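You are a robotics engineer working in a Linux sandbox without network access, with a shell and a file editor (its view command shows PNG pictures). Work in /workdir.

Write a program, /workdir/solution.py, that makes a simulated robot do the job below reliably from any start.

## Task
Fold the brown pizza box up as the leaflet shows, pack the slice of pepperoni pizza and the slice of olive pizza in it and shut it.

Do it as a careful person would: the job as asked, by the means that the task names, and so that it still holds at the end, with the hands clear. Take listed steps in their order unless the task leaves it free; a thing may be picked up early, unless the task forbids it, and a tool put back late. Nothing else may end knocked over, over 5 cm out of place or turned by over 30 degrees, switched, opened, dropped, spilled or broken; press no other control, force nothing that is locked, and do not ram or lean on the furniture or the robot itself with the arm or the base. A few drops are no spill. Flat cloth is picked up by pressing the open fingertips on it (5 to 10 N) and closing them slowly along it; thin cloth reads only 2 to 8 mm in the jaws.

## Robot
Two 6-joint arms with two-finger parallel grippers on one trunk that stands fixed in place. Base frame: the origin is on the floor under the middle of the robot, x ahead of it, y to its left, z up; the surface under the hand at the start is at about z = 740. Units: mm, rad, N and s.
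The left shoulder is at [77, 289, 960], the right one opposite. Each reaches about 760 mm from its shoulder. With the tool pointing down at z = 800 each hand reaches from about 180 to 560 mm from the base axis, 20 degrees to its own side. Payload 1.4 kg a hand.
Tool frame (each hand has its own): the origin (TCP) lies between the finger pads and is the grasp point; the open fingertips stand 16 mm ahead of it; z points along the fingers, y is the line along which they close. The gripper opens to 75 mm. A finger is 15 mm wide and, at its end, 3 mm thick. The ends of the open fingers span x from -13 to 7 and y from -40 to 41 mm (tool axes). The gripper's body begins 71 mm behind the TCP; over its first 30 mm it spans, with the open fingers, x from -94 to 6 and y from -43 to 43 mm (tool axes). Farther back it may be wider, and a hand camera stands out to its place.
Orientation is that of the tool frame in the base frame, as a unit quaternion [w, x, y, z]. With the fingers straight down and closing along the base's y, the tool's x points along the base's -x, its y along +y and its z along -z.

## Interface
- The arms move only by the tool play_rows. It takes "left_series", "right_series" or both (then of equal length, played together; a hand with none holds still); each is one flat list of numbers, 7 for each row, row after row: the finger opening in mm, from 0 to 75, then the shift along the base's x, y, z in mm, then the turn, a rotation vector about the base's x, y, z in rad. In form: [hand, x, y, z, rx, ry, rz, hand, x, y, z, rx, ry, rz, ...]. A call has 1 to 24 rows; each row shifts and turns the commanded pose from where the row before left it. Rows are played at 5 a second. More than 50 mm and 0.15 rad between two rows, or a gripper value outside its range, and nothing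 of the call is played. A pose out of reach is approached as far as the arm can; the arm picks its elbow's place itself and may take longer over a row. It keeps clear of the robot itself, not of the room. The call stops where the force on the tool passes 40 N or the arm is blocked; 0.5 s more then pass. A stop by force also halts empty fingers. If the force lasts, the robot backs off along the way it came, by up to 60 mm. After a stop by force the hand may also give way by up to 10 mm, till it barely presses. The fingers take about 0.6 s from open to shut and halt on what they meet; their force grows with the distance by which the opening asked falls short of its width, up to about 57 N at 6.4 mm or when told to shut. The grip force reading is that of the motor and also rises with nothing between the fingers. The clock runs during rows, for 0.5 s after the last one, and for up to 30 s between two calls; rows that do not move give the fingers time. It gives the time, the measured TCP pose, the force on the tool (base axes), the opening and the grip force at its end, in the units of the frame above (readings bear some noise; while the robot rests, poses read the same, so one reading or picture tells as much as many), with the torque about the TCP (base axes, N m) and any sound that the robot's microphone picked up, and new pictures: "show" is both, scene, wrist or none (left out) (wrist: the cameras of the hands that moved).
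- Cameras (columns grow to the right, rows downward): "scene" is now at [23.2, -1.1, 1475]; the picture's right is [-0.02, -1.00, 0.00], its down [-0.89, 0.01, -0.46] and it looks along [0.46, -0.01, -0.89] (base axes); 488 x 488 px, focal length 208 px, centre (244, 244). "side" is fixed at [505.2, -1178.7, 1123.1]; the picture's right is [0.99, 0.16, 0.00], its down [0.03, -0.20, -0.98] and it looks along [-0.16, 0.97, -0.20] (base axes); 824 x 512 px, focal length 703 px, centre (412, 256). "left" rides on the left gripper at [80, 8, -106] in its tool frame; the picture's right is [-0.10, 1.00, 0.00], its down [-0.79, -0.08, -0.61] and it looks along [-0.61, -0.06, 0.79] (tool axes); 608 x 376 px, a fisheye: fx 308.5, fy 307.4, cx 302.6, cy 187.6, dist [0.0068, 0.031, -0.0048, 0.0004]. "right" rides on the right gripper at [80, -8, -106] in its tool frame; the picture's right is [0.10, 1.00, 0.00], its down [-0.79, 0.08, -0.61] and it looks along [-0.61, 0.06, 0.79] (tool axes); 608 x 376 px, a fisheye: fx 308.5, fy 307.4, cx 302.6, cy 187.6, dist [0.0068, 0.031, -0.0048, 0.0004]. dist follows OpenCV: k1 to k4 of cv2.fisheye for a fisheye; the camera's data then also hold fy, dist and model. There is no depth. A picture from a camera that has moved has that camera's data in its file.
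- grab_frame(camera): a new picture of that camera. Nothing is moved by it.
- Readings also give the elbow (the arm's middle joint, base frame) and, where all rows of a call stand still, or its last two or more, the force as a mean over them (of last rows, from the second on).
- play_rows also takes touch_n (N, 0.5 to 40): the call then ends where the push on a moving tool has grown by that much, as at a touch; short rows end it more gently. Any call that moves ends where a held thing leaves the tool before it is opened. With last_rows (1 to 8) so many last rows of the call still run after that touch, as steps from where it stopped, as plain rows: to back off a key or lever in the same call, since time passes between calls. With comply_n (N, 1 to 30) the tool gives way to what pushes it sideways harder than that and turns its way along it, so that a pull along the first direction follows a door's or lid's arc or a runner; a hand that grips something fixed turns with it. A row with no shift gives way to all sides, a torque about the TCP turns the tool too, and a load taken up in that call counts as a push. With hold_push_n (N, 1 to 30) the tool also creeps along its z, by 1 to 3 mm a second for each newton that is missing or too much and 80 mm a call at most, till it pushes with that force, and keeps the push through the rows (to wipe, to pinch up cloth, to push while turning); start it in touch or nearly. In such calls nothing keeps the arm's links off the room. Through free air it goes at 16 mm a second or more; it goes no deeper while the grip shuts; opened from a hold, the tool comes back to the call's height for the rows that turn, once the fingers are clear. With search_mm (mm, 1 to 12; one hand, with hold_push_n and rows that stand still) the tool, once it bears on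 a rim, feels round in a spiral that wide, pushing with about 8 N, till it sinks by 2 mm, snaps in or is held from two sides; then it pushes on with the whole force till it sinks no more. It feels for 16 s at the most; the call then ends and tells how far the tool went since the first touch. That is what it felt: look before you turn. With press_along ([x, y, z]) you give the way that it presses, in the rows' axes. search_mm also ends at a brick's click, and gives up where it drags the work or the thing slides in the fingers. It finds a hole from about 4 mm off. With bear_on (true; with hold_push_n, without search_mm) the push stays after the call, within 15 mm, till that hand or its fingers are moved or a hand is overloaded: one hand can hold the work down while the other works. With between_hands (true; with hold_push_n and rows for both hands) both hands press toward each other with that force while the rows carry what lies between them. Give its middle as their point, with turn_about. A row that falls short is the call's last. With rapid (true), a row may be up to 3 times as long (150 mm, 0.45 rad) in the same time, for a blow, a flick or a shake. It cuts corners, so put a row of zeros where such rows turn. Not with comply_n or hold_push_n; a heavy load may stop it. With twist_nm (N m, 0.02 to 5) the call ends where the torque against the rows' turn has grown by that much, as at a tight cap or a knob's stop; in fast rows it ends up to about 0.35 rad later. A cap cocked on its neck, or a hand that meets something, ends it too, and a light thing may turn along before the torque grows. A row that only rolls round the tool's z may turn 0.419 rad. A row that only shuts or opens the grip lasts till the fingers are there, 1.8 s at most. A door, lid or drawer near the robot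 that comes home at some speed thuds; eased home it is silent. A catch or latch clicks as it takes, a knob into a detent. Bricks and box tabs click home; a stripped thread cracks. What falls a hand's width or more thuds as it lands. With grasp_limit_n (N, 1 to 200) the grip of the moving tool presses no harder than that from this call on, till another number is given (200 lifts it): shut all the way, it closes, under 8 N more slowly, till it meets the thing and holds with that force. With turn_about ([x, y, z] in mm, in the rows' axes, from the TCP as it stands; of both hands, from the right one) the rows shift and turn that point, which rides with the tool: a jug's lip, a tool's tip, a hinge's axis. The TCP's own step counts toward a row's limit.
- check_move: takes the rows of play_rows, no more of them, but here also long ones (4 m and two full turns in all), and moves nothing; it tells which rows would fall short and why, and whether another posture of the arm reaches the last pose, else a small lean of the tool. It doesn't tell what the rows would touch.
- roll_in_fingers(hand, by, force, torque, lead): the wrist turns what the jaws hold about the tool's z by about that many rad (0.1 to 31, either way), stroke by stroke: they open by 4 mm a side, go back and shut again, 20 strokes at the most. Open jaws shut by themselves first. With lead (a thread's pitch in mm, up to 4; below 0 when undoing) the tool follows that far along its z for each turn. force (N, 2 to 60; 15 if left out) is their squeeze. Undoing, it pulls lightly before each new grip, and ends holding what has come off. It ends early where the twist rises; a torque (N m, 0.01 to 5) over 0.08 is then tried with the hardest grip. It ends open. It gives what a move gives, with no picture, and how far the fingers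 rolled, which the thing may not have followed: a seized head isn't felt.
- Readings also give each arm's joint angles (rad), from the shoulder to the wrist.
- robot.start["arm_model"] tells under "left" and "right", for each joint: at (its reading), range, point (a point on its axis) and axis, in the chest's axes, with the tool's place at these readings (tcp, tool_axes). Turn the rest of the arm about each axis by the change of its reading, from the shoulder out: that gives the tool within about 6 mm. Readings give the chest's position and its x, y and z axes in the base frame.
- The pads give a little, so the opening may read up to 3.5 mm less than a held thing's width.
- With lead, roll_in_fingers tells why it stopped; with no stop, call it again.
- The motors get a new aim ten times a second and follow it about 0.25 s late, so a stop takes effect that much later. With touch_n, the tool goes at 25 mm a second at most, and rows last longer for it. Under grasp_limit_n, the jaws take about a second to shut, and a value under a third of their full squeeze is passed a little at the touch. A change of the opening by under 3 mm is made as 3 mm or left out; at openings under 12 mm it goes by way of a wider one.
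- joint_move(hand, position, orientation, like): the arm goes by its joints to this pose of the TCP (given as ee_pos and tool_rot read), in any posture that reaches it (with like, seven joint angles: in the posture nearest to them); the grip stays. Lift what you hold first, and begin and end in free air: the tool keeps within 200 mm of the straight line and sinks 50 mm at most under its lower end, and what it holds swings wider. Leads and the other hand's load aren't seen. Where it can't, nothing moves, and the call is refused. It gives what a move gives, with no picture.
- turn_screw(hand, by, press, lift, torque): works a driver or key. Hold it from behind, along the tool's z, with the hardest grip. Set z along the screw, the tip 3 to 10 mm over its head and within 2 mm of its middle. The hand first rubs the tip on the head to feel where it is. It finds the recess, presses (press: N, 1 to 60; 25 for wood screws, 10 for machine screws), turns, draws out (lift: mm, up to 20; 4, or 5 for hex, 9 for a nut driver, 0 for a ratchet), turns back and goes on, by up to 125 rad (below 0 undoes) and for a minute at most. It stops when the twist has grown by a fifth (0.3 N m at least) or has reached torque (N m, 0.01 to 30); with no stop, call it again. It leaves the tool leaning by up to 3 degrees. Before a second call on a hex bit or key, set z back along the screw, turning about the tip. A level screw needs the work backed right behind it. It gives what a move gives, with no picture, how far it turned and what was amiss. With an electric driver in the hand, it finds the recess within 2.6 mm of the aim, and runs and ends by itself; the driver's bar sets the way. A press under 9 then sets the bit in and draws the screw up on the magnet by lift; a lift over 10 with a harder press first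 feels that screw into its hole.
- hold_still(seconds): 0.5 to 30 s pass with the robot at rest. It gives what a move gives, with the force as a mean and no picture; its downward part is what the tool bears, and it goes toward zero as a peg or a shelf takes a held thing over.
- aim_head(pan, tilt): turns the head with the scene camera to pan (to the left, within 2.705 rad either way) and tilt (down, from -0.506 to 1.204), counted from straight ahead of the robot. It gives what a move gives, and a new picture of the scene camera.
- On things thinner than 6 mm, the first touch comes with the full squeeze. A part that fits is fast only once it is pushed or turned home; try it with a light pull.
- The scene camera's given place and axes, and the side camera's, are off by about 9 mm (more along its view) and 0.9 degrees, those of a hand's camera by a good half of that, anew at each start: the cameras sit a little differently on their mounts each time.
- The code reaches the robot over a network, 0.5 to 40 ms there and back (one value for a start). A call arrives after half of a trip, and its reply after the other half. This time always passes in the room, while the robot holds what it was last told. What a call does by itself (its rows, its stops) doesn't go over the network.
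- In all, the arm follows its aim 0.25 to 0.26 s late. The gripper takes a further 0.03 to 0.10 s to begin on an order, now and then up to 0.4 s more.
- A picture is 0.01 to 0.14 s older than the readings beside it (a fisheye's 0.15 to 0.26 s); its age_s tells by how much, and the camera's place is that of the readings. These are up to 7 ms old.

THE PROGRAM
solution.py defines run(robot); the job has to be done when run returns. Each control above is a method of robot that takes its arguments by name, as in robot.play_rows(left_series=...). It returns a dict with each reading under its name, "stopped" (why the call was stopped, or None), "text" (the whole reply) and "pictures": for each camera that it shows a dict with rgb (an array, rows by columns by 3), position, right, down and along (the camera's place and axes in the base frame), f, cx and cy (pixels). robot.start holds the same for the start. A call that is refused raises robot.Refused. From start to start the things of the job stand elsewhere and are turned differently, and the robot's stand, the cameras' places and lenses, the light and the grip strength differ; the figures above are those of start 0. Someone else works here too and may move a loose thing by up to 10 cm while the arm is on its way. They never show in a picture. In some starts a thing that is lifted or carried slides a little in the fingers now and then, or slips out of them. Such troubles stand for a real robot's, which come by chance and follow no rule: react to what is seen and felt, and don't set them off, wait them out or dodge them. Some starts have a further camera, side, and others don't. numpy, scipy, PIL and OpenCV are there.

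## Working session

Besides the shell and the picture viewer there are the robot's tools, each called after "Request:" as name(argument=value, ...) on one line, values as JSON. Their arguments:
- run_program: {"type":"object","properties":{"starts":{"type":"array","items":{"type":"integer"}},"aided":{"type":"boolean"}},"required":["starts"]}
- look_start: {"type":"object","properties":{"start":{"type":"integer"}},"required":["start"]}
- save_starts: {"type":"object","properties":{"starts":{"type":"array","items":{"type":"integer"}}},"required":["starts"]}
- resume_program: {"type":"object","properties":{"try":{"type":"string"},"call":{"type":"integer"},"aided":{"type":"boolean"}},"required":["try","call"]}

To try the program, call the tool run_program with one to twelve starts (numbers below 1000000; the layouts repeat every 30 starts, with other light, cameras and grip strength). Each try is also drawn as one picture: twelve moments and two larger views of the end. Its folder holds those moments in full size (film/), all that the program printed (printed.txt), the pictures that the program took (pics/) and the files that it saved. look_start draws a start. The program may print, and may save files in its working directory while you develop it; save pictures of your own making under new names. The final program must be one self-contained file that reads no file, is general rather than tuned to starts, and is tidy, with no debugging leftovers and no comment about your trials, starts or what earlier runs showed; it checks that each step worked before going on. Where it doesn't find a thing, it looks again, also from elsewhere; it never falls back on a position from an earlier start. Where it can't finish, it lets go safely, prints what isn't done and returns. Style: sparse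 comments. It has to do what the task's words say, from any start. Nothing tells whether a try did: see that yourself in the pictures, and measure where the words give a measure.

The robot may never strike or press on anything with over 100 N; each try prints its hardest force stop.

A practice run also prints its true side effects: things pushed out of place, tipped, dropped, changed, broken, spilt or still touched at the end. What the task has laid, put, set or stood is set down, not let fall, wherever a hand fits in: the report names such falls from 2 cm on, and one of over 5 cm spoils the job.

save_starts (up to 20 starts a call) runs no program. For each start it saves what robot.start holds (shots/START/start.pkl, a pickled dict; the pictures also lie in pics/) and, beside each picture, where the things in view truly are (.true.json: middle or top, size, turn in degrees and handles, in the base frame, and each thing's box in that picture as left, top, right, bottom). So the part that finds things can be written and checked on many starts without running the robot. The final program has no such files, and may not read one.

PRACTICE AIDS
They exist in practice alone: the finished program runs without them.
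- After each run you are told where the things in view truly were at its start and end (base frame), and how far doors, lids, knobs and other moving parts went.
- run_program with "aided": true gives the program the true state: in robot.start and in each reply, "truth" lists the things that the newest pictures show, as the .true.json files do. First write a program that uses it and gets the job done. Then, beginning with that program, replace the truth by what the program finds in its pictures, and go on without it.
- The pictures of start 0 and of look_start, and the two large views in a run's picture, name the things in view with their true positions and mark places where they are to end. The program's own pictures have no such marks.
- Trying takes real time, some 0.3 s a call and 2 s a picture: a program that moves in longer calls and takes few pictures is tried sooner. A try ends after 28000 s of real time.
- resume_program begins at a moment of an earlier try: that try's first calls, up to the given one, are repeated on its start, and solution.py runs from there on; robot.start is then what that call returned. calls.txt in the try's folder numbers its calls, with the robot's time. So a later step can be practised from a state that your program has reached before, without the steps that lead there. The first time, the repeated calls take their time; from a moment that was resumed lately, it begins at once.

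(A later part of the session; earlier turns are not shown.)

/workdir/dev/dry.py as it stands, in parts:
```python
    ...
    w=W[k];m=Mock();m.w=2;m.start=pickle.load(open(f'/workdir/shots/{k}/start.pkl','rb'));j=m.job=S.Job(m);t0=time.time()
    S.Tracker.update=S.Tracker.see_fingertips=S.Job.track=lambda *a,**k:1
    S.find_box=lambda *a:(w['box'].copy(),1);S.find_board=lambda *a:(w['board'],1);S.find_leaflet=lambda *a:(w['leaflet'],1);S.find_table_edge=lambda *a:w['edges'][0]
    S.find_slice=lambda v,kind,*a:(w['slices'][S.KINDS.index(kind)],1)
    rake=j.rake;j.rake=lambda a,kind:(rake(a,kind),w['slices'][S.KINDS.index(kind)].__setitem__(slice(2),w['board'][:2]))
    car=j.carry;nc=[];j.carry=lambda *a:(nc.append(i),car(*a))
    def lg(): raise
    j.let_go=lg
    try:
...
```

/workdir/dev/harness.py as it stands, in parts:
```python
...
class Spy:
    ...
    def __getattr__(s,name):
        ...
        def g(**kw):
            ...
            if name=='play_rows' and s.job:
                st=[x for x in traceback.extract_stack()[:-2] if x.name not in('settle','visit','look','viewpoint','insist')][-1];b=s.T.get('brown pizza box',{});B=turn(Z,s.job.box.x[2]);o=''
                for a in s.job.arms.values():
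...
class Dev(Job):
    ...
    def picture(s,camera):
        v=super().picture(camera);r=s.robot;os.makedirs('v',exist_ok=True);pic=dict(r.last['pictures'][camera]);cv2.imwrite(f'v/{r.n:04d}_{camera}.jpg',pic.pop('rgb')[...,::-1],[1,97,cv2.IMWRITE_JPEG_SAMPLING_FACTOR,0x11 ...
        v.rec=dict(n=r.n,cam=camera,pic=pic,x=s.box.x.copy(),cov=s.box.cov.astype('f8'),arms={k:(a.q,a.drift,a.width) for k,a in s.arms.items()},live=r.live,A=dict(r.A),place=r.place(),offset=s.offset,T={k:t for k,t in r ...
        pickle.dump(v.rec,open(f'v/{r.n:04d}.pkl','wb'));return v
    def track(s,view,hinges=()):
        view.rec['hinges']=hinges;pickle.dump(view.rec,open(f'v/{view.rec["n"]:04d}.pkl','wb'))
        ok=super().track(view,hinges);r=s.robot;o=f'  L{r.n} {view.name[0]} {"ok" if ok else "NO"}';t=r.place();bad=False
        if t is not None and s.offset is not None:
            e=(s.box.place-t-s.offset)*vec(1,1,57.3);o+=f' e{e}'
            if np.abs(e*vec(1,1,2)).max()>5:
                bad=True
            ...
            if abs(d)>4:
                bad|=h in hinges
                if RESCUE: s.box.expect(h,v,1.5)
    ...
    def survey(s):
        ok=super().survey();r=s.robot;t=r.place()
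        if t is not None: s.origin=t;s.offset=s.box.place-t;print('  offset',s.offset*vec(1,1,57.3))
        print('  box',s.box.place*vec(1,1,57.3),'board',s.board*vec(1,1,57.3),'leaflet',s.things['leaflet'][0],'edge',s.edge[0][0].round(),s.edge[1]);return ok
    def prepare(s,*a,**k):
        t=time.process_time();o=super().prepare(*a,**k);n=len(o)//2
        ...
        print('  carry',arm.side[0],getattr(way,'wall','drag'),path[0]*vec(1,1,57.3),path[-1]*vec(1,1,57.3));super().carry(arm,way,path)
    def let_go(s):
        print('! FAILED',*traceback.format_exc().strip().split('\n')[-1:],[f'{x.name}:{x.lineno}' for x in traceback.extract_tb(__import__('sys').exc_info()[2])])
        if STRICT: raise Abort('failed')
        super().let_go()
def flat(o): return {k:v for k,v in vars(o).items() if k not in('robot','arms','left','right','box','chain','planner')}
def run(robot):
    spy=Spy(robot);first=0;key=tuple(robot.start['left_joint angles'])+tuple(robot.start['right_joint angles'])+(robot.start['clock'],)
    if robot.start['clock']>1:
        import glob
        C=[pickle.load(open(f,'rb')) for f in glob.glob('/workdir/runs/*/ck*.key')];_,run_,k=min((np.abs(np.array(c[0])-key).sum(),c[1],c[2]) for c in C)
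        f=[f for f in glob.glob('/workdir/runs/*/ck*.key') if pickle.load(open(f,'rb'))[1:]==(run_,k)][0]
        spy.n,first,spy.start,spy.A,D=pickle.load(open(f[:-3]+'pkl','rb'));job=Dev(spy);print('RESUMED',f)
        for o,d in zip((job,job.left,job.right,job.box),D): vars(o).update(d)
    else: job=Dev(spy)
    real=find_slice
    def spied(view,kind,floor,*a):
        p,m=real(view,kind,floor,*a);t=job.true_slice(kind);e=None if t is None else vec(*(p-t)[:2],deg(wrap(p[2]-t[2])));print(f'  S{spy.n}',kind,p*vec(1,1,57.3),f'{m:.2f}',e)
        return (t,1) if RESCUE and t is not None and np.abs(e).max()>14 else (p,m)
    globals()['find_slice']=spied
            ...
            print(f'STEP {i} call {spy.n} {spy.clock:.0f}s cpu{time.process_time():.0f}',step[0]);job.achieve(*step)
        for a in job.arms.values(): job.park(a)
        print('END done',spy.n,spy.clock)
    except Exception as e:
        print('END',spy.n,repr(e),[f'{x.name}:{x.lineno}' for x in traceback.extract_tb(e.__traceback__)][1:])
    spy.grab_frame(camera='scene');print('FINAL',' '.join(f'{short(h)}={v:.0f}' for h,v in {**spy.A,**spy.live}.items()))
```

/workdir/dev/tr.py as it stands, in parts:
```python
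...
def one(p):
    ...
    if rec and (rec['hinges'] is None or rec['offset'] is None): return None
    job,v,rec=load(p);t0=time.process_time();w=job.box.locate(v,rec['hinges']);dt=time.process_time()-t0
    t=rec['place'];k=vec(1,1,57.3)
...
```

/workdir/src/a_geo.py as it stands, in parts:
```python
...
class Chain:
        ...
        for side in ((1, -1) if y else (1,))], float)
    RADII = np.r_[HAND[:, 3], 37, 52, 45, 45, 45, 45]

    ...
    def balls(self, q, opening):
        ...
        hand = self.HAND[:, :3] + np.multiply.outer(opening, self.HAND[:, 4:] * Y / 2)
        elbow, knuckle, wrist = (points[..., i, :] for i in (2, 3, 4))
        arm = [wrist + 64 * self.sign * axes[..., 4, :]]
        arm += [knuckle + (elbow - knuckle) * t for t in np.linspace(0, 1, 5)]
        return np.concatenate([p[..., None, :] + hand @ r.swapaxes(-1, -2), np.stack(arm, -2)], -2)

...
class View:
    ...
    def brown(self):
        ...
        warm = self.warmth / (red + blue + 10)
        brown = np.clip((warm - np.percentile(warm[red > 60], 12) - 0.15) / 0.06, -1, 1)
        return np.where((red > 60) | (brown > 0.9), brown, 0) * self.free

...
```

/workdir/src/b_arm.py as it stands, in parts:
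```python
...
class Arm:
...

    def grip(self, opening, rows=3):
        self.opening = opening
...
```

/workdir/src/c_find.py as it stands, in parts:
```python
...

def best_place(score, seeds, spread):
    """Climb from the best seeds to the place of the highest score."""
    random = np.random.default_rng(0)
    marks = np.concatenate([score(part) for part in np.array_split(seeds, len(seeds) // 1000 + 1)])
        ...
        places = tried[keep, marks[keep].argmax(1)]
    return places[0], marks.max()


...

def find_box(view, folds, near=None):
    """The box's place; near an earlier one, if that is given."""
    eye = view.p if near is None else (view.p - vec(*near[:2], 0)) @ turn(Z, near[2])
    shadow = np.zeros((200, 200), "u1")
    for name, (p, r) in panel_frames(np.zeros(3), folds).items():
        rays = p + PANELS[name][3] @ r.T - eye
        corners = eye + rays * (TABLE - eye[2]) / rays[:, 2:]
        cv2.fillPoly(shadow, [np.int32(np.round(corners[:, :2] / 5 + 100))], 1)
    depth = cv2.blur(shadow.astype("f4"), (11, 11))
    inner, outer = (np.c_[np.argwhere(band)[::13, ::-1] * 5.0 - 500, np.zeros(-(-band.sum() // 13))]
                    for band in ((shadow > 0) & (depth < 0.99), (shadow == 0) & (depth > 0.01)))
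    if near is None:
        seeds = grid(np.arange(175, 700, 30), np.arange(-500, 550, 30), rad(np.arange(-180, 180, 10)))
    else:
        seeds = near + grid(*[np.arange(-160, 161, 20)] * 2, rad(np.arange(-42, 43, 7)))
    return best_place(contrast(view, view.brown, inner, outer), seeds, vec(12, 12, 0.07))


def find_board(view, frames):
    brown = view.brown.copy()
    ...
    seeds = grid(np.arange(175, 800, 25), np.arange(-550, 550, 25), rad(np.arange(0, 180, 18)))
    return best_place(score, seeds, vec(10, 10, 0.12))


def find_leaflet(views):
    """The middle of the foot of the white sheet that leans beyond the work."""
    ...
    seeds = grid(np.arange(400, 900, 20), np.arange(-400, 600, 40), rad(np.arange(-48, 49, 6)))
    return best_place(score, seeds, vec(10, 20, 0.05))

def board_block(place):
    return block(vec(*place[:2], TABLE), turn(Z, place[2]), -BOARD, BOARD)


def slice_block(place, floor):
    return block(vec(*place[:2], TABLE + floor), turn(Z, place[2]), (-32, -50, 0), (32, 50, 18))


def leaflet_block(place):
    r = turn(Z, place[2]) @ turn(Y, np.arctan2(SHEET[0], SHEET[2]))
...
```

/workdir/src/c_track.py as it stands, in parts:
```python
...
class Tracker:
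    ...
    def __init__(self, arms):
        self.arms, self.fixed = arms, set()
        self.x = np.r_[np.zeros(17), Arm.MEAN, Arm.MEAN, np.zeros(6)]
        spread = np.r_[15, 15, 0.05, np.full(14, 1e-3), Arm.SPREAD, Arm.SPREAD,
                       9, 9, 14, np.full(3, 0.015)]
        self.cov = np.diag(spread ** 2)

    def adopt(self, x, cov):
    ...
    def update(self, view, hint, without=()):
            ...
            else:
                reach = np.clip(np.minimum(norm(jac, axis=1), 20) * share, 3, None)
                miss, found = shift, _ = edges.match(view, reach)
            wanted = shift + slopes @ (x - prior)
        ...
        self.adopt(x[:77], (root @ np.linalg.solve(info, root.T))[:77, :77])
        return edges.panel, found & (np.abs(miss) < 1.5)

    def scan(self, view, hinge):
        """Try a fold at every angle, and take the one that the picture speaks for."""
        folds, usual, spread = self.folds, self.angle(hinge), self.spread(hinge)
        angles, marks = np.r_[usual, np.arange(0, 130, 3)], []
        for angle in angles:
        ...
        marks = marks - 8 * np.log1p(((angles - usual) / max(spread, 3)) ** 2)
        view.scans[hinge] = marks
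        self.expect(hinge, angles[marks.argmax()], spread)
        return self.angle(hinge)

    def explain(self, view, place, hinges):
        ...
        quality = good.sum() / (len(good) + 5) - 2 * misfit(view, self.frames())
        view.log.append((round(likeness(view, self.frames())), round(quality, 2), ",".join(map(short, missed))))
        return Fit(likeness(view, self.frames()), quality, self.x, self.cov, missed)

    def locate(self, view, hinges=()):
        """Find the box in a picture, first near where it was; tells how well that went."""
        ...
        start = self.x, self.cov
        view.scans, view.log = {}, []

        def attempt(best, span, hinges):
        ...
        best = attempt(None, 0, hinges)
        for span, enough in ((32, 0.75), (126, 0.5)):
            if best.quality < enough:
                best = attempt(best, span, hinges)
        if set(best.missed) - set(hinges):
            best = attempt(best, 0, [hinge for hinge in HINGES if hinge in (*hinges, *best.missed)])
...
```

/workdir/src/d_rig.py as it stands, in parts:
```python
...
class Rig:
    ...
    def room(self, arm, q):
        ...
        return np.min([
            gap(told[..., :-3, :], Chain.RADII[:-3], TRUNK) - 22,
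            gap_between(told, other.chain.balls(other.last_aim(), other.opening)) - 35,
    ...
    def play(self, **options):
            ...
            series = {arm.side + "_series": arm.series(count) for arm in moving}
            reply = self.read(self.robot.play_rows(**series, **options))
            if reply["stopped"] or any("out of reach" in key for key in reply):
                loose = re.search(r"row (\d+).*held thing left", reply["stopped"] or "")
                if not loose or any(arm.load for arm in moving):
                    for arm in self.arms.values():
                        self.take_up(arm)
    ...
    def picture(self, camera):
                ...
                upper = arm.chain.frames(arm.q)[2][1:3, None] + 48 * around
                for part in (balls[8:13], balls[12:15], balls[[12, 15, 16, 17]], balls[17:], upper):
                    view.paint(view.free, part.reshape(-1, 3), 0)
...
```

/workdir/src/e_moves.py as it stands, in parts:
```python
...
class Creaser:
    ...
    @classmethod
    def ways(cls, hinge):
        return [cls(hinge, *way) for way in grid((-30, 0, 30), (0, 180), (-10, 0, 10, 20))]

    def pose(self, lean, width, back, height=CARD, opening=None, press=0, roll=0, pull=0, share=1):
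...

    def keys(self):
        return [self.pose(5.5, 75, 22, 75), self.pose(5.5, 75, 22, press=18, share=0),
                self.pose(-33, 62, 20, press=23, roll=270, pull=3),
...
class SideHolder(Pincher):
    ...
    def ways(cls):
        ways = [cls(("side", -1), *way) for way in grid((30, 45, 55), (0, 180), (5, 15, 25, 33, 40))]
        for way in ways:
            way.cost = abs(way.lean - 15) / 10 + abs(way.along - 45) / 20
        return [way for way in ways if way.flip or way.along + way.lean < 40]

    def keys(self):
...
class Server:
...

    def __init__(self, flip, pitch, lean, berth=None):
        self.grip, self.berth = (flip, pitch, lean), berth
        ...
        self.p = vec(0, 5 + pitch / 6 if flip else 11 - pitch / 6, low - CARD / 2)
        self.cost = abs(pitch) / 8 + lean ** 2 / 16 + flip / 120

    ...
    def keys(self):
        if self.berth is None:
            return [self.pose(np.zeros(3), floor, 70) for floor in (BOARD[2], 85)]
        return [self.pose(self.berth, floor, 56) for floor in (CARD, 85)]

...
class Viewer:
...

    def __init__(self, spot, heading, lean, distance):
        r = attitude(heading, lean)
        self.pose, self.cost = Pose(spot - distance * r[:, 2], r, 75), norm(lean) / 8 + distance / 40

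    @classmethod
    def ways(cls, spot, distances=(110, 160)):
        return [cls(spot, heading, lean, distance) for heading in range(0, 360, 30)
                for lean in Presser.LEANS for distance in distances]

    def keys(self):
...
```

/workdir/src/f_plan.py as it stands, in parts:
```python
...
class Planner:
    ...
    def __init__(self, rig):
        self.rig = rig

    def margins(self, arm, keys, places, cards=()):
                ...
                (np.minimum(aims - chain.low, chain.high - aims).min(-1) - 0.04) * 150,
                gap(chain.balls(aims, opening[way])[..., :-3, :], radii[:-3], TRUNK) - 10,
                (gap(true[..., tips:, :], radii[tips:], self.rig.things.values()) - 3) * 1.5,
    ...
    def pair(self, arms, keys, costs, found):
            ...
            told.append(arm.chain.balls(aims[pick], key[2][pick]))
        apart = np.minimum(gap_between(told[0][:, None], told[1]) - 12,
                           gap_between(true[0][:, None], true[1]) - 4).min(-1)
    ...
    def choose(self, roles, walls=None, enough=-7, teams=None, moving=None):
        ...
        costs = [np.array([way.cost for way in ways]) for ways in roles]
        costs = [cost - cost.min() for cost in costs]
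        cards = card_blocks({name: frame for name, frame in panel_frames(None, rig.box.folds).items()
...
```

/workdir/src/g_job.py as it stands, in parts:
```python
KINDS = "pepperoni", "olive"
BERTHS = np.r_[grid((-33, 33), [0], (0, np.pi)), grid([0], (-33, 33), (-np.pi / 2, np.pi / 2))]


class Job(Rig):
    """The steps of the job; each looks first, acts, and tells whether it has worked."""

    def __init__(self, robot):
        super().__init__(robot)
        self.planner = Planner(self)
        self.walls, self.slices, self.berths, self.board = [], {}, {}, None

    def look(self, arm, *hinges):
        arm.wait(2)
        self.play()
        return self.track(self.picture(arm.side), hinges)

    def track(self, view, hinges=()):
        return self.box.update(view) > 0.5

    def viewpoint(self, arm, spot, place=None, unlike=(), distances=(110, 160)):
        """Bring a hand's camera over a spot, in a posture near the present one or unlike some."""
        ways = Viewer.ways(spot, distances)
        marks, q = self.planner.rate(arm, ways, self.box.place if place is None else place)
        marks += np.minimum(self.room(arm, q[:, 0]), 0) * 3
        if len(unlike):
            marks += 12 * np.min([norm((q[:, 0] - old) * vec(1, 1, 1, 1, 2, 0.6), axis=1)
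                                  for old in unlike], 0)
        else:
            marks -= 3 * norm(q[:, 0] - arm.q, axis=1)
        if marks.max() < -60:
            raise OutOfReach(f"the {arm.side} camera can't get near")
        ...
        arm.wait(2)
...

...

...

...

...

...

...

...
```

View /workdir/dev/o.png

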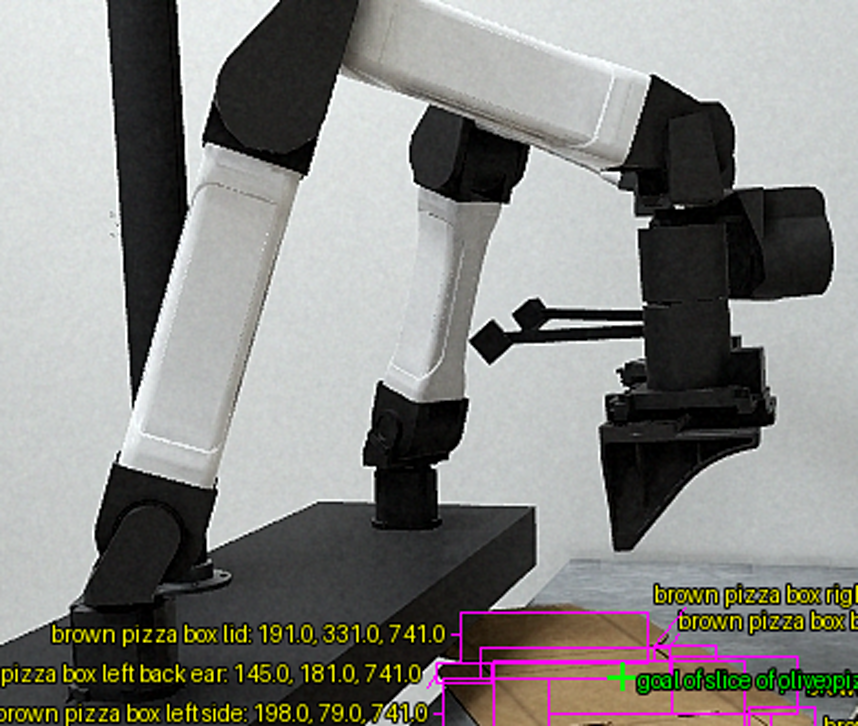

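```bash
cd /workdir && python3 - <<'EOF'
exec(open('dev/sub.py').read())
sub('geo','37, 52, 45, 45, 45, 45]','37, 52, 43, 43, 43, 45, 45, 43, 43]',
'''        arm = [wrist + 64 * self.sign * axes[..., 4, :]]
        arm += [knuckle + (elbow - knuckle) * t for t in np.linspace(0, 1, 5)]
''','''        fore = 0.944 * (elbow - knuckle) + 0.231 * cross(axes[..., 2, :], elbow - knuckle)
        arm = [wrist + 64 * self.sign * axes[..., 4, :]]
        arm += [knuckle + fore * t for t in np.linspace(0, 1, 5)]
        arm += [elbow + (shoulder - elbow) * t for t in (0, 0.25, 0.5)]
''','elbow, knuckle, wrist = (points[..., i, :] for i in (2, 3, 4))','shoulder, elbow, knuckle, wrist = (points[..., i, :] for i in (1, 2, 3, 4))',
'''        brown = np.clip((warm - np.percentile(warm[red > 60], 12) - 0.15) / 0.06, -1, 1)
''','''        plain = min(np.percentile(warm[red >= min(60, red.max())], 12), 0.12)
        brown = np.clip((warm - plain - np.interp(red, [235, 255], [0.15, 0.1])) / 0.06, -1, 1)
''')
sub('rig','told[..., :-3, :], Chain.RADII[:-3]','told[..., :-6, :], Chain.RADII[:-6]','balls[17:], upper):','balls[17:23], upper):',
'''            reply = self.read(self.robot.play_rows(**series, **options))
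''','''            try:
                reply = self.read(self.robot.play_rows(**series, **options))
            except self.robot.Refused as refusal:
                reply = {"stopped": str(refusal)}
''')
sub('plan','[..., :-3, :], radii[:-3]','[..., :-6, :], radii[:-6]','told[1]) - 12,','told[1]) - 12 - self.caution,',
'TRUNK) - 10,','TRUNK) - 10 - self.caution / 2,',
'        self.rig = rig\n','        self.rig, self.caution = rig, 0\n',
'costs = [cost - cost.min() for cost in costs]','costs = [cost - cost.min() + rig.random.random(len(cost)) * self.caution / 3 for cost in costs]')
sub('track','''                reach = np.clip(np.minimum(norm(jac, axis=1), 20) * share, 3, None)
''','''                near = np.maximum(1.6 * norm(edges.gain, axis=1), 3)
                reach = np.maximum(np.minimum(norm(jac, axis=1), 7 * near) * share, near)
''','found & (np.abs(miss) < 1.5)','found & (np.abs(miss) < reach / 2)',
'def locate(self, view, hinges=()):','def locate(self, view, hinges=(), held=False):',
'for span, enough in ((32, 0.75), (126, 0.5)):','for span, enough in [(16, 0.75)] if held else [(32, 0.75), (126, 0.5)]:',
'if set(best.missed) - set(hinges):','if set(best.missed) - set(hinges) and best.quality > 0.15 and not held:',
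'''        view.log.append((round(likeness(view, self.frames())), round(quality, 2), ",".join(map(short, missed))))
''','','        view.scans, view.log = {}, []\n','','        view.scans[hinge] = marks\n','',
'''        self.expect(hinge, angles[marks.argmax()], spread)
''','''        self.x[3 + HINGES.index(hinge)] = rad(angles[marks.argmax()])
''','np.arange(0, 130, 3)','np.arange(0, 118, 3)')
sub('find','''def find_box(view, folds, near=None):
    """The box's place; near an earlier one, if that is given."""
    eye = view.p if near is None else (view.p - vec(*near[:2], 0)) @ turn(Z, near[2])
    shadow = np.zeros((200, 200), "u1")
    for name, (p, r) in panel_frames(np.zeros(3), folds).items():
        rays = p + PANELS[name][3] @ r.T - eye
        corners = eye + rays * (TABLE - eye[2]) / rays[:, 2:]
        cv2.fillPoly(shadow, [np.int32(np.round(corners[:, :2] / 5 + 100))], 1)
''','''def find_box(view, folds):
    shadow = np.zeros((200, 200), "u1")
    for name, (p, r) in panel_frames(None, folds).items():
        corners = p + PANELS[name][3] @ r.T
        cv2.fillPoly(shadow, [np.int32(np.round(corners[:, :2] / 5 + 100))], 1)
''','''    if near is None:
        seeds = grid(np.arange(175, 700, 30), np.arange(-500, 550, 30), rad(np.arange(-180, 180, 10)))
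    else:
        seeds = near + grid(*[np.arange(-160, 161, 20)] * 2, rad(np.arange(-42, 43, 7)))
''','''    seeds = grid(np.arange(175, 700, 30), np.arange(-500, 550, 30), rad(np.arange(-180, 180, 10)))
''','''def best_place(score, seeds, spread):
    """Climb from the best seeds to the place of the highest score."""
''','''def best_place(score, seeds, spread, known=None):
    """Climb from the best seeds to the highest score; a known place stays unless clearly beaten."""
''','''    return places[0], marks.max()
''','''    if known is not None and marks.max() < max(score(known) + 0.3, 0.55):
        return known, score(known)
    return places[0], marks.max()
''','def find_board(view, frames):','def find_board(view, frames, known=None):','vec(10, 10, 0.12))','vec(10, 10, 0.12), known)',
'def find_leaflet(views):','def find_leaflet(views, known=None):','vec(10, 20, 0.05))','vec(10, 20, 0.05), known)',
'-BOARD, BOARD)','-BOARD, BOARD + SLICE_TOP * Z)','''def slice_block(place, floor):
    return block(vec(*place[:2], TABLE + floor), turn(Z, place[2]), (-32, -50, 0), (32, 50, 18))


''','','''def best_place(''','''def within(frame, place):
    """A place as seen from another one."""
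    return (place - frame) @ turn(Z, frame[2])


def apart(a, b):
    return np.hypot(norm((a - b)[..., :2], axis=-1), 150 * wrap((a - b)[..., 2]))


def best_place(''')
sub('moves','''    def keys(self):
        return [self.pose(5.5, 75, 22, 75),''','''    def views(self):
        """From straight above, a low fold looks like none; it shows better from beyond its edge."""
        return [Viewer(self.pose(0, 75, back, 75), back / 8) for back in (-20, 0, 22, 60)]

    def keys(self):
        return [self.pose(5.5, 75, 22, 75),''',
'''    def ways(cls, hinge):
        spots = [(0, -40), (0, 40), *grid((-60, 0, 60), (-175, 170, 240))]
''','''    def ways(cls, hinge, front_flat):
        spots = [(0, -40), (0, 40), *grid((-60, 0, 60), (170, 240, -175)[:2 + front_flat])]
''','''grid((30, 45, 55), (0, 180), (5, 15, 25, 33, 40))]
        for way in ways:
            way.cost = abs(way.lean - 15) / 10 + abs(way.along - 45) / 20
        return [way for way in ways if way.flip or way.along + way.lean < 40]
''','''grid((22, 30, 38, 45, 55), (0, 180), (5, 15, 25, 33, 40))]
        for way in ways:
            way.cost = abs(way.lean - 15) / 10 + abs(way.along - 40) / 20
        return [way for way in ways if way.along + way.lean < (72 if way.flip else 40)]
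''','''    def __init__(self, spot, heading, lean, distance):
        r = attitude(heading, lean)
        self.pose, self.cost = Pose(spot - distance * r[:, 2], r, 75), norm(lean) / 8 + distance / 40

    @classmethod
    def ways(cls, spot, distances=(110, 160)):
        return [cls(spot, heading, lean, distance) for heading in range(0, 360, 30)
                for lean in Presser.LEANS for distance in distances]
''','''    def __init__(self, pose, cost):
        self.pose, self.cost = pose, cost

    @classmethod
    def ways(cls, spot, distances):
        tools = [(attitude(heading, lean), norm(lean) / 8)
                 for heading in range(0, 360, 30) for lean in Presser.LEANS]
        return [cls(Pose(spot + r @ vec(0.42 * far - 28, 0, -far), r, 75), cost + far / 40)
                for r, cost in tools for far in distances if r[2] @ vec(0.4, 0, -0.92) > 0.7]
''','''            return [self.pose(np.zeros(3), floor, 70) for floor in (BOARD[2], 85)]
''','''            return [self.hover(BOARD[2]), *(self.pose(np.zeros(3), floor, 70) for floor in (BOARD[2], 85))]
''','''    def keys(self):
        if self.berth is None:''','''    def hover(self, floor):
        return self.pose(np.zeros(3), floor + 12, 70).off(-55 * self.r[:, 2])

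    def keys(self):
        if self.berth is None:''')
s=open('src/g_job.py').read()
def rep(a,b,new):
    global s
    i=s.index(a);j=s.index(b,i) if b else len(s);s=s[:i]+new+s[j:]
rep('KINDS =','    def viewpoint','''KINDS = "pepperoni", "olive"
SLICE_RIM = np.vstack([np.linspace((0, -49.5, 0), (side * 31.4, 44.4, 0), 12) for side in (1, -1)]
                      + [grid(range(-20, 21, 10), [49], [0])])
SIDES, FRONT_EARS, BACK_EARS, WINGS = (
    [(name, 1), (name, -1)] for name in ("side", "front ear", "back ear", "wing"))


def room_in_box(places):
    """How far slices at these places in the box keep from where the wings and the flap go."""
    return (vec(79, 80) - np.abs(placed(places, SLICE_RIM)[..., :2] - vec(0, 2))).min((-1, -2))


def free_berths(taken):
    """The best place in the box for each turn of a slice, beside one that is or will be there."""
    berths = []
    for angle in rad(np.arange(0, 360, 30)):
        places = grid(*[np.arange(-48, 49, 6)] * 2, [angle])
        others = placed(places * vec(-1, -1, 1) + np.pi * Z if taken is None else taken[None], SLICE_RIM)
        between = norm(placed(places, SLICE_RIM)[:, :, None] - others[:, None], axis=-1).min((1, 2))
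        room = np.minimum(room_in_box(places), between - 7)
        berths.append((places[room.argmax()], room.max()))
    return [(place, room) for place, room in berths if room > 1]


class Job(Rig):
    """The steps of the job; each looks first, acts, and tells whether it has worked."""

    def __init__(self, robot):
        super().__init__(robot)
        self.planner = Planner(self)
        self.walls, self.slices, self.board, self.leaflet = [], {}, None, None

    def track(self, view, hinges=(), held=False):
        return self.box.locate(view, hinges, held) > 0.3

    def glance(self, arm, *hinges, held=False):
        arm.wait(2)
        self.play()
        return self.track(self.picture(arm.side), hinges, held)

    def look(self, arm, *hinges):
        before = self.box.place
        if not self.glance(arm, *hinges):
            raise Failed("the box can't be made out")
        if apart(before, self.box.place) > 40:
            raise Failed("the box has moved")

''')
rep('    def inspect(','    def prepare','''    def inspect(self, arm, spot, *hinges):
        tried = []
        for _ in range(3):
            self.viewpoint(arm, spot, unlike=tried)
            if self.track(self.picture(arm.side), hinges):
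                return
            tried.append(arm.q)
        raise Failed("the box can't be made out")

    def hand_for(self, place):
        return min(self.arms.values(), key=lambda arm: norm(arm.chain.foot[:2] - place[:2]))

    def overview(self):
        """A scene picture with the arms out of the way, and the box's place in it."""
        for arm in self.arms.values():
            self.park(arm)
        for pan, tilt in ((0.4, 1.1), (-0.4, 1.1), (0, 0.9), (0, 1.1)):
            scene = self.picture("scene")
            place, mark = find_box(scene, self.box.folds)
            if mark > 0.5:
                return scene, vec(*place[:2], wrap(place[2]))
            with suppress(self.robot.Refused, AttributeError):
                self.robot.aim_head(pan=pan, tilt=tilt)
        raise Failed("the box isn't in sight")

    def find_again(self):
        self.box.loosen(8)
        arm = self.hand_for(self.box.place)
        try:
            self.park(self.other(arm))
            self.inspect(arm, 20 * Z)
        except Failed:
            self.box.x[:3] = self.overview()[1]
            self.box.loosen(15)
            self.inspect(self.hand_for(self.box.place), 20 * Z)

    def survey(self):
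        """Find the things, and learn each arm's errors from how its camera sees the flat blank."""
        self.box = Tracker(self.arms)
        scene, first = self.overview()
        self.box.x[:3] = first
        self.box.update(scene, first)
        self.note_surroundings([scene])
        views = []
        for arm in sorted(self.arms.values(), key=lambda arm: -arm.sign * first[1]):
            tried = []
            spots = sorted(grid([0], (-110, -30, 50, 130, 210), [0]),
                           key=lambda spot: norm(placed(first, spot[None]) - arm.chain.foot))
            for spot in (spots[0], spots[3], spots[1], spots[2], spots[0], spots[1]):
                with suppress(OutOfReach):
                    self.viewpoint(arm, spot, unlike=tried, distances=(90, 140) if tried else (190,))
                    view = self.picture(arm.side)
                    self.box.see_fingertips(view)
                    views += [view] * self.box.calibrate(view, 48 if tried else 98)
                    tried.append(arm.q)
            self.park(arm)
        scene, last = self.overview()
        self.note_surroundings([scene, *views])
        return len(views) > 6 and apart(last, self.box.place) < 12

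    def note_surroundings(self, views):
        frames, middle = self.box.frames(), vec(*self.box.place[:2], TABLE)
        self.board, self.leaflet = None, None
        self.check_surroundings(views)
        nearest = min((p + PANELS[name][3] @ r.T)[:, 0].min() for name, (p, r) in frames.items())
        self.edge = find_table_edge(views, middle, -X, middle[0] - nearest - 10)

    def check_surroundings(self, views):
        self.board = find_board(views[0], self.box.frames(), self.board)[0]
        self.leaflet = find_leaflet(views, self.leaflet)[0]
        self.things = {"board": board_block(self.board), "leaflet": leaflet_block(self.leaflet)}

''')
rep('    def hand_for(self, place):\n        return min(self.arms.values(), key=lambda arm: norm(arm.chain.foot[:2] - place[:2]))\n\n    def find_slices','    def rake','''    def floor_at(self, place):
        if (np.abs(within(self.box.place, place)[:2]) < 88).all():
            return CARD
        return BOARD[2] * (np.abs(within(self.board, place)) < BOARD + 12)[:2].all()

    def spot_slices(self, arm, kinds, near, span):
        arm.wait(2)
        self.play()
        view = self.picture(arm.side)
        for kind in kinds:
            place, _ = find_slice(view, kind, self.floor_at(near), near, span)
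            place, mark = find_slice(view, kind, self.floor_at(place), place, 50)
            if mark > 0.66:
                self.slices[kind] = place

    def find_slices(self):
        """Look for the missing slices on the board, in the box, and on the table round them."""
        ends = [self.board + turn(Z, self.board[2]) @ (far * Y) for far in (70, -70)]
        between = [self.board + (self.box.place - self.board) * share for share in (0.35, 0.65)]
        tried = []
        for again, spot in enumerate([self.board, self.box.place, *ends, *between] * 2):
            missing, arm = set(KINDS) - set(self.slices), self.hand_for(spot)
            if not missing:
                return
            self.park(self.other(arm))
            with suppress(OutOfReach):
                self.viewpoint(arm, 20 * Z, spot, tried * (again > 5), (140, 190))
                self.spot_slices(arm, missing, spot, 200)
                tried.append(arm.q)
        raise Failed("a slice isn't in sight")

    def pack(self):
        self.find_slices()
        inside = {kind: within(self.box.place, place) for kind, place in self.slices.items()}
        packed = [kind for kind in KINDS if room_in_box(inside[kind]) > -1]
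        if len(packed) == len(KINDS):
            return True
        berths, kinds = free_berths(inside[packed[0]] if packed else None), set(KINDS) - set(packed)
        if not berths:
            berths, kinds = free_berths(None), packed
        grips = Server.ways()
        marks = {(arm, kind): self.planner.rate(arm, grips, self.slices[kind])[0]
                 for arm in self.arms.values() for kind in sorted(kinds)}
        arm, kind = max(marks, key=lambda key: marks[key].max())
        best = marks[arm, kind].max()
        if best < -9 and self.rake(min(kinds, key=lambda kind: self.slices[kind][0])):
            return False
        ways = [Server(*grip.grip, berth, -mark - room / 2) for berth, room in berths
                for grip, mark in zip(grips, marks[arm, kind]) if mark > best - 7]
        if not ways:
            raise Failed("a slice is out of reach")
        self.serve(*self.prepare(ways, enough=-10, teams=[(arm,)]), kind)
        return False

    def serve(self, arm, way, kind):
        seen = self.slices.pop(kind)
        self.visit(arm, way.hover(self.floor_at(seen)), seen)
        self.spot_slices(arm, [kind], seen, 130)
        if kind not in self.slices or apart(seen, self.slices[kind]) > 35:
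            return
        place, middle = self.slices.pop(kind), np.zeros(3)
        floor = self.floor_at(place)
        self.move(arm, way.pose(middle, floor + 28, 70), place, step=12)
        self.settle(arm, 2)
        self.move(arm, way.pose(middle, floor, 64), place, step=6)
        self.settle(arm, 1)
        self.clench(arm, SOFT)
        if arm.width < 15:
            raise Failed("the fingers missed the slice")
        arm.load = way, place
        self.move(arm, way.pose(middle, 85, 0), place, step=12)
        self.play()
        self.visit(arm, way.pose(way.berth, 85, 0))
        self.look(arm)
        if arm.width < 15:
            raise Failed("the slice has slipped out")
        self.lay(arm, way, self.box.place + turn(Z, self.box.place[2]) @ way.berth)
        self.box.loosen(2)
        self.glance(arm)
        self.spot_slices(arm, KINDS, self.box.place, 110)

    def lay(self, arm, way, place):
        floor, middle = self.floor_at(place), np.zeros(3)
        self.move(arm, way.pose(middle, 62, 0), place, step=12)
        self.settle(arm, 2)
        self.move(arm, way.pose(middle, floor + 9, 0), place, step=10)
        self.move(arm, way.pose(middle, floor, 0), place, step=4)
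        self.settle(arm, 1)
        arm.load = None
        arm.grip(arm.width + 12)
        self.play()
        self.move(arm, way.pose(middle, 85, arm.opening), place, step=12)

''')
rep('    def let_go','    def make_room','''    def let_go(self):
        """Put back what is held, and lift the fingers off the work."""
        for arm in self.arms.values():
            if arm.rows:
                arm.forget_plan()
        for arm in self.arms.values():
            if arm.load and arm.width > 15:
                way, place = arm.load
                self.visit(arm, way.pose(np.zeros(3), 85, 0), place)
                self.lay(arm, way, place)
            arm.load = None
            if self.room(arm, arm.q_plan) < -5:
                arm.retreat()
            self.play(grasp_limit_n=20)

    def achieve(self, what, tries, step, *details):
        self.planner.caution, lost = 0, False
        for _ in range(tries):
            try:
                if lost:
                    self.let_go()
                    if step != self.survey:
                        self.find_again()
                lost = False
                if step(*details):
                    return
            except Failed as trouble:
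                self.report(what, trouble)
                self.planner.caution, lost = min(self.planner.caution + 5, 12), True
        raise Failed(what)

    def report(self, what, trouble):
        print(f"Trouble with '{what}': {trouble}")

    def finish(self):
        for _ in range(3):
            with suppress(Failed):
                self.let_go()
                for arm in self.arms.values():
                    self.park(arm)
                return

''')
rep('    def steps','','''    def check_ears(self):
        arm = self.hand_for(placed(self.box.place, 80 * Y[None])[0])
        self.park(self.other(arm))
        self.inspect(arm, vec(0, 80, 25), *BACK_EARS)
        return all(self.box.angle(ear) > 80 or self.fold_ear(ear, 80) for ear in BACK_EARS)

    def steps(self):
        yield "find the things", 4, self.survey
        yield "raise the side walls", 10, self.raise_side
        yield "make room for the front wall", 4, self.make_room
        for ear in FRONT_EARS + BACK_EARS:
            yield f"fold the {ear[0]}s in", 6, self.fold_ear, ear, 76
        yield "roll the front wall over", 5, self.roll_front
        yield "press its tabs home", 4, self.latch
        yield "keep the back ears in", 5, self.check_ears
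        for wing in WINGS:
            yield "raise the lid's wings", 6, self.crease, wing, 38, 180, 84
        yield "raise the lid's flap", 5, self.crease, "flap", 39, 115, 48
        yield "raise the back wall", 5, self.raise_back
        yield "pack the slices", 14, self.pack
        yield "shut the lid", 6, self.shut
''')
open('src/g_job.py','w').write(s)
open('src/z_run.py','w').write('''def run(robot):
    job = Job(robot)
    steps = list(job.steps())
    with suppress(Failed):
        while steps:
            job.achieve(*steps[0])
            del steps[0]
    job.finish()
    if steps:
        print("Not done:", "; ".join(dict.fromkeys(step[0] for step in steps)))
    else:
        print("The box is folded, packed and shut.")
''')
sub('job','''        for _ in range(4):
            _, arms, ways, carry''','''        self.check_surroundings([self.picture("scene")])
        for _ in range(4):
            _, arms, ways, carry''',
'''    def pinch(self, arm, way, wall, height):
        self.visit(arm, way.pose(72, 45, wall=wall, aside=6))
        self.look(arm)
''','''    def pinch(self, arm, way, wall, height, held=False):
        self.visit(arm, way.pose(72, 45, wall=wall, aside=6))
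        if held:
            self.glance(arm, held=True)
        else:
            self.look(arm)
''','''            self.visit(arm, way.pose(72))
''','''            self.visit(arm, way.pose(72))
            self.look(arm)
''','''            self.box.expect(way.wall, rest, 5)
        self.look(arm)
''','''            self.box.expect(way.wall, rest, 5)
        if not self.glance(arm):
            self.find_again()
''','''        self.visit(arm, way.pose(0, 75, 60, 75))
        for _ in range(9):
            self.look(arm, hinge)
''','''        self.visit(arm, way.pose(0, 75, 22, 75))
        for _ in range(9):
            views = way.views()
            self.move(arm, views[self.planner.rate(arm, views, self.box.place)[0].argmax()].pose, step=15)
            self.look(arm, hinge)
''','''            self.move(arm, way.pose(0, 75, 60, 75), step=15)
        return False''','''        return False''',
'''        if reached - lean > 36 and back > 33:
''','''        if reached - lean > 36 and back > 33:
            top = top if back > 43 else min(top, 132)
''','''            put(-25, back + 5, back, press=15, roll=100, rows=3)
''','''            put(-lean, arm.width, back, press=11, rows=2)
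            put(-25, back + 5, back, press=13, roll=100, rows=6)
''','''    def fold_ear(self, hinge):
        arm, holder, way, hold = self.prepare(Sweeper.ways(hinge, self.box.folds), Presser.ways(hinge),
                                              enough=-16)
''','''    def fold_ear(self, hinge, enough):
        arm, holder, way, hold = self.prepare(
            Sweeper.ways(hinge, self.box.folds), Presser.ways(hinge, self.box.angle("front") < 10), enough=-16)
''','''        start = self.box.angle(hinge) - 12
        self.visit(arm, way.hover(start).off(15 * Z, 75))
        self.look(arm, side, hinge)
        way.frame = panel_frames(None, self.box.folds)[side]
''','''        self.visit(arm, way.hover(-12).off(15 * Z, 75))
        self.look(arm, side, hinge)
        way.frame, start = panel_frames(None, self.box.folds)[side], self.box.angle(hinge) - 12
''','''        arm.shift(75 * Z)
        self.play()
        holder.withdraw(0)
        holder.shift(70 * Z)
''','''        self.play()
        for hand in (arm, holder):
            hand.withdraw(0)
            hand.shift(72 * Z, step=20)
''','> 68\n','> enough\n',
'''        holder.shift(20 * Z, push=0.5 * Z, step=6)
''','''        home = holder.pose()[0] - 1.5 * Z
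        holder.shift(20 * Z, push=0.5 * Z, step=6)
''','holder.shift(-24 * Z, push=spin @ vec(0, -1, -20), rows=8)','holder.line(home, push=spin @ vec(0, -1, -20), rows=8)',
'''        for hinge, angle in (("front", 89), ("top", 10), ("inner", 7), (("front ear", 1), 90), (("front ear", -1), 90)):
            self.box.expect(hinge, angle, 4)
        self.box.loosen(3)
        self.look(holder, "front")
        if self.box.angle("front") < 70:
''','''        for hinge, angle in zip(("front", "top", "inner", *FRONT_EARS), (89, 9, 6, 90, 90)):
            self.box.expect(hinge, angle, 3)
        self.box.x[:2] -= 0.6 * holder.lag()[:2]
        self.box.loosen(4)
        if self.glance(arm, "front", held=True) and self.box.angle("front") < 70:
''','''        self.box.expect("top", 46, 6)
        self.box.expect("inner", 16, 4)
        self.box.loosen(2)
        self.pinch(holder, hold, ("side", 1), 8)
        holder.shift(-4 * Z, push=spin @ vec(0, -3, -20), rows=4)
        self.look(arm)
''','''        for hinge, angle in zip(("top", "inner", *SIDES, *FRONT_EARS), (60, 13, 80, 86, 107, 95)):
            self.box.expect(hinge, angle, 4)
        self.box.loosen(2)
        self.pinch(holder, hold, SIDES[0], 8, held=True)
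        holder.line(holder.pose()[0] - 2 * Z, push=spin @ vec(0, -3, -20), rows=4)
        for hinge, angle in zip(("top", SIDES[0], FRONT_EARS[0]), (73, 90, 90)):
            self.box.expect(hinge, angle, 3)
        self.glance(arm, held=True)
''','self.pinch(holder, hold, ("side", -1), 8)','self.pinch(holder, hold, SIDES[1], 8)',
'''for hinge in ("front", ("side", 1), ("side", -1), ("front ear", 1), ("front ear", -1)):''','''for hinge in ("front", *SIDES, *FRONT_EARS):''',
'''        return self.clicks >= 2
''','''        if self.clicks < 2:
            return False
        self.box.fixed |= {"front", "top", "inner", *SIDES, *FRONT_EARS}
        return True
''','''        self.look(holder)
        for angle in range(85''','''        for angle in range(85''','''        self.play()
        self.box.expect("back", 89, 4)
        self.box.expect("lid", 10, 4)
        self.box.loosen(2)
''','''        arm.wait(3)
''','''        self.box.expect("back", 42, 10)
        self.box.expect("lid", 0, 4)
        self.park(arm)
        self.inspect(holder, vec(0, 40, 40), "back")
        return self.box.angle("back") > 25
''','''        self.box.expect("back", 29, 10)
        self.box.expect("lid", 0, 10)
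        self.box.loosen(3)
        self.park(arm)
        self.inspect(holder, vec(0, 60, 40), "back")
        if self.box.angle("back") > 19 and self.box.angle("lid") < 12:
            return True
        self.check_ears()
        return False
''','''    def rake(self, arm, kind):
        place = self.slices[kind]
''','''    def rake(self, kind):
        place = self.slices[kind]
        arm = self.hand_for(place)
''','''        way = ways[self.planner.rate(arm, ways, frame)[0].argmax()]
        self.visit(arm, way.pose(0, 70), frame)
''','''        marks = self.planner.rate(arm, ways, frame)[0]
        if pull[0] > -12 or marks.max() < -60:
            return False
        way = ways[marks.argmax()]
        del self.slices[kind]
        self.park(self.other(arm))
        self.visit(arm, way.pose(0, 70), frame)
        self.spot_slices(arm, [kind], place, 130)
        frame[:2] += self.slices.pop(kind, place)[:2] - place[:2]
''','''        arm.shift(50 * Z)
        self.play()

    def shut''','''        arm.shift(50 * Z)
        self.play()
        return True

    def shut''','self.look(tucker, "lid", "flap")','self.glance(tucker, "lid", "flap", held=True)',
'''for hinge in (("side", 1), ("side", -1)) if hinge''','''for hinge in SIDES if hinge''')
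sub('moves','def __init__(self, flip, pitch, lean, berth=None):','def __init__(self, flip, pitch, lean, berth=None, cost=0):','self.cost = abs(pitch) / 8 + lean ** 2 / 16 + flip / 120','self.cost = cost or abs(pitch) / 8 + lean ** 2 / 16 + flip / 120')
sub('arm','''    def grip(self''','''    def retreat(self):
        """Let go and draw back as far as the arm can, along the fingers and then upward."""
        with suppress(Failed):
            self.withdraw(30, min(75, self.width + 25) if self.width > 1.5 else None)
        with suppress(Failed):
            self.shift(45 * Z, step=15)

    def grip(self''')
sub('track','''    def scan(self''','''    def calibrate(self, view, span):
        """Learn a camera's errors from a picture of the box at rest, if it fits."""
        before = self.x, self.cov
        _, good = self.update(view, slide_to_fit(self.aim(view), self.place, self.folds, (), span))
        if good.sum() / (len(good) + 5) - 2 * misfit(view, self.frames()) > 0.4:
            return True
        self.adopt(*before)
        return False

    def scan(self''','''        self.x = np.r_[np.zeros(17), Arm.MEAN, Arm.MEAN, np.zeros(6)]
''','','        self.cov = np.diag(spread ** 2)\n','        self.adopt(np.r_[np.zeros(17), Arm.MEAN, Arm.MEAN, np.zeros(6)], np.diag(spread ** 2))\n')
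EOF
python3 - <<'EOF'
exec(open('/workdir/dev/sub.py').read())
sub('/workdir/dev/harness.py','def track(s,view,hinges=()):','def track(s,view,hinges=(),held=False):',"view.rec['hinges']=hinges;","view.rec.update(hinges=hinges,held=held,fixed=set(s.box.fixed));",
'''ok=super().track(view,hinges);r=s.robot;o=f'  L{r.n} {view.name[0]} {"ok" if ok else "NO"}';''','''w=s.box.locate(view,hinges,held);ok=w>0.3;r=s.robot;o=f'  L{r.n} {view.name[0]} {"ok" if ok else "NO"}{w:.2f}';''',
"np.abs(e*vec(1,1,2)).max()>5","np.abs(e*vec(1,1,2)).max()>7","bad|=h in hinges","bad|=abs(d)>9",
'''    def let_go(s):
        print('! FAILED',*traceback.format_exc().strip().split('\\n')[-1:],[f'{x.name}:{x.lineno}' for x in traceback.extract_tb(__import__('sys').exc_info()[2])])
        if STRICT: raise Abort('failed')
        super().let_go()
''','''    def report(s,what,e):
        print('!',s.robot.n,'FAILED',str(e)[:50],*[f'{x.name}:{x.lineno}' for x in traceback.extract_tb(e.__traceback__)][1:])
        if STRICT: raise Abort('failed')
    def check_surroundings(s,views):
        old=s.board,s.leaflet;super().check_surroundings(views)
        for n,a,b in zip(('board','leaflet'),old,(s.board,s.leaflet)):
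            if a is not None and a is not b: print('!',s.robot.n,'MOVED',n,a,b)
''',"not in('settle','visit','look','viewpoint','insist')","not in('settle','visit','look','glance','viewpoint','insist')",
"        for a in job.arms.values(): job.park(a)\n","        job.finish()\n",
"    spy.grab_frame(camera='scene');","        if not STRICT: job.finish()\n    spy.grab_frame(camera='scene');",
"extract_stack()[-5:-1]]","extract_stack()[-6:-1] if x.name!='glance']",
"ok=super().survey();r=s.robot","ok=super().survey();print('  survey',ok);r=s.robot")
sub('/workdir/dev/tr.py',"w=job.box.locate(v,rec['hinges'])","job.box.fixed=rec.get('fixed',set());v.log=[];w=job.box.locate(v,rec['hinges'],rec.get('held',False))")
sub('/workdir/dev/dry.py',"S.Tracker.update=S.Tracker.see_fingertips=","S.Tracker.update=S.Tracker.calibrate=S.Tracker.see_fingertips=",
"    rake=j.rake;j.rake=lambda a,kind:(rake(a,kind),w['slices'][S.KINDS.index(kind)].__setitem__(slice(2),w['board'][:2]))\n",
'''    def rk(kind,rake=j.rake):
        ok=rake(kind);p=w['slices'][S.KINDS.index(kind)];nc.append('rake' if ok else 'norake')
        if ok: p[:2]=w['board'][:2]-30*S.unit(p[:2]-(60,-300))-(S.turn(S.Z,p[2])@(12*S.Y))[:2]
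        return ok
    def ly(arm,way,place,lay=j.lay):
        i=int(np.argmin([S.apart(p,arm.load[1]) for p in w['slices']]));lay(arm,way,place);w['slices'][i]=place
    j.rake,j.lay=rk,ly;w['slices']=list(w['slices'])
''',"(w['slices'][S.KINDS.index(kind)],1)","(w['slices'][S.KINDS.index(kind)].copy(),1)","    def lg(): raise\n    j.let_go=lg","    def lg(*a): raise\n    j.report=lg")
EOF
cd /workdir; dev/mk.sh 'STRICT=0;RESCUE=0'; export OMP_NUM_THREADS=1; (python3 dev/dry.py $(seq 0 14) > /tmp/d1.txt 2>&1 & python3 dev/dry.py $(seq 15 29) > /tmp/d2.txt 2>&1; wait); tail -n 16 /tmp/d1.txt /tmp/d2.txt
```

```text
Still running in the background as job /tmp/bash_jobs.1000/b9dd45b44298 (pid 10037).
```

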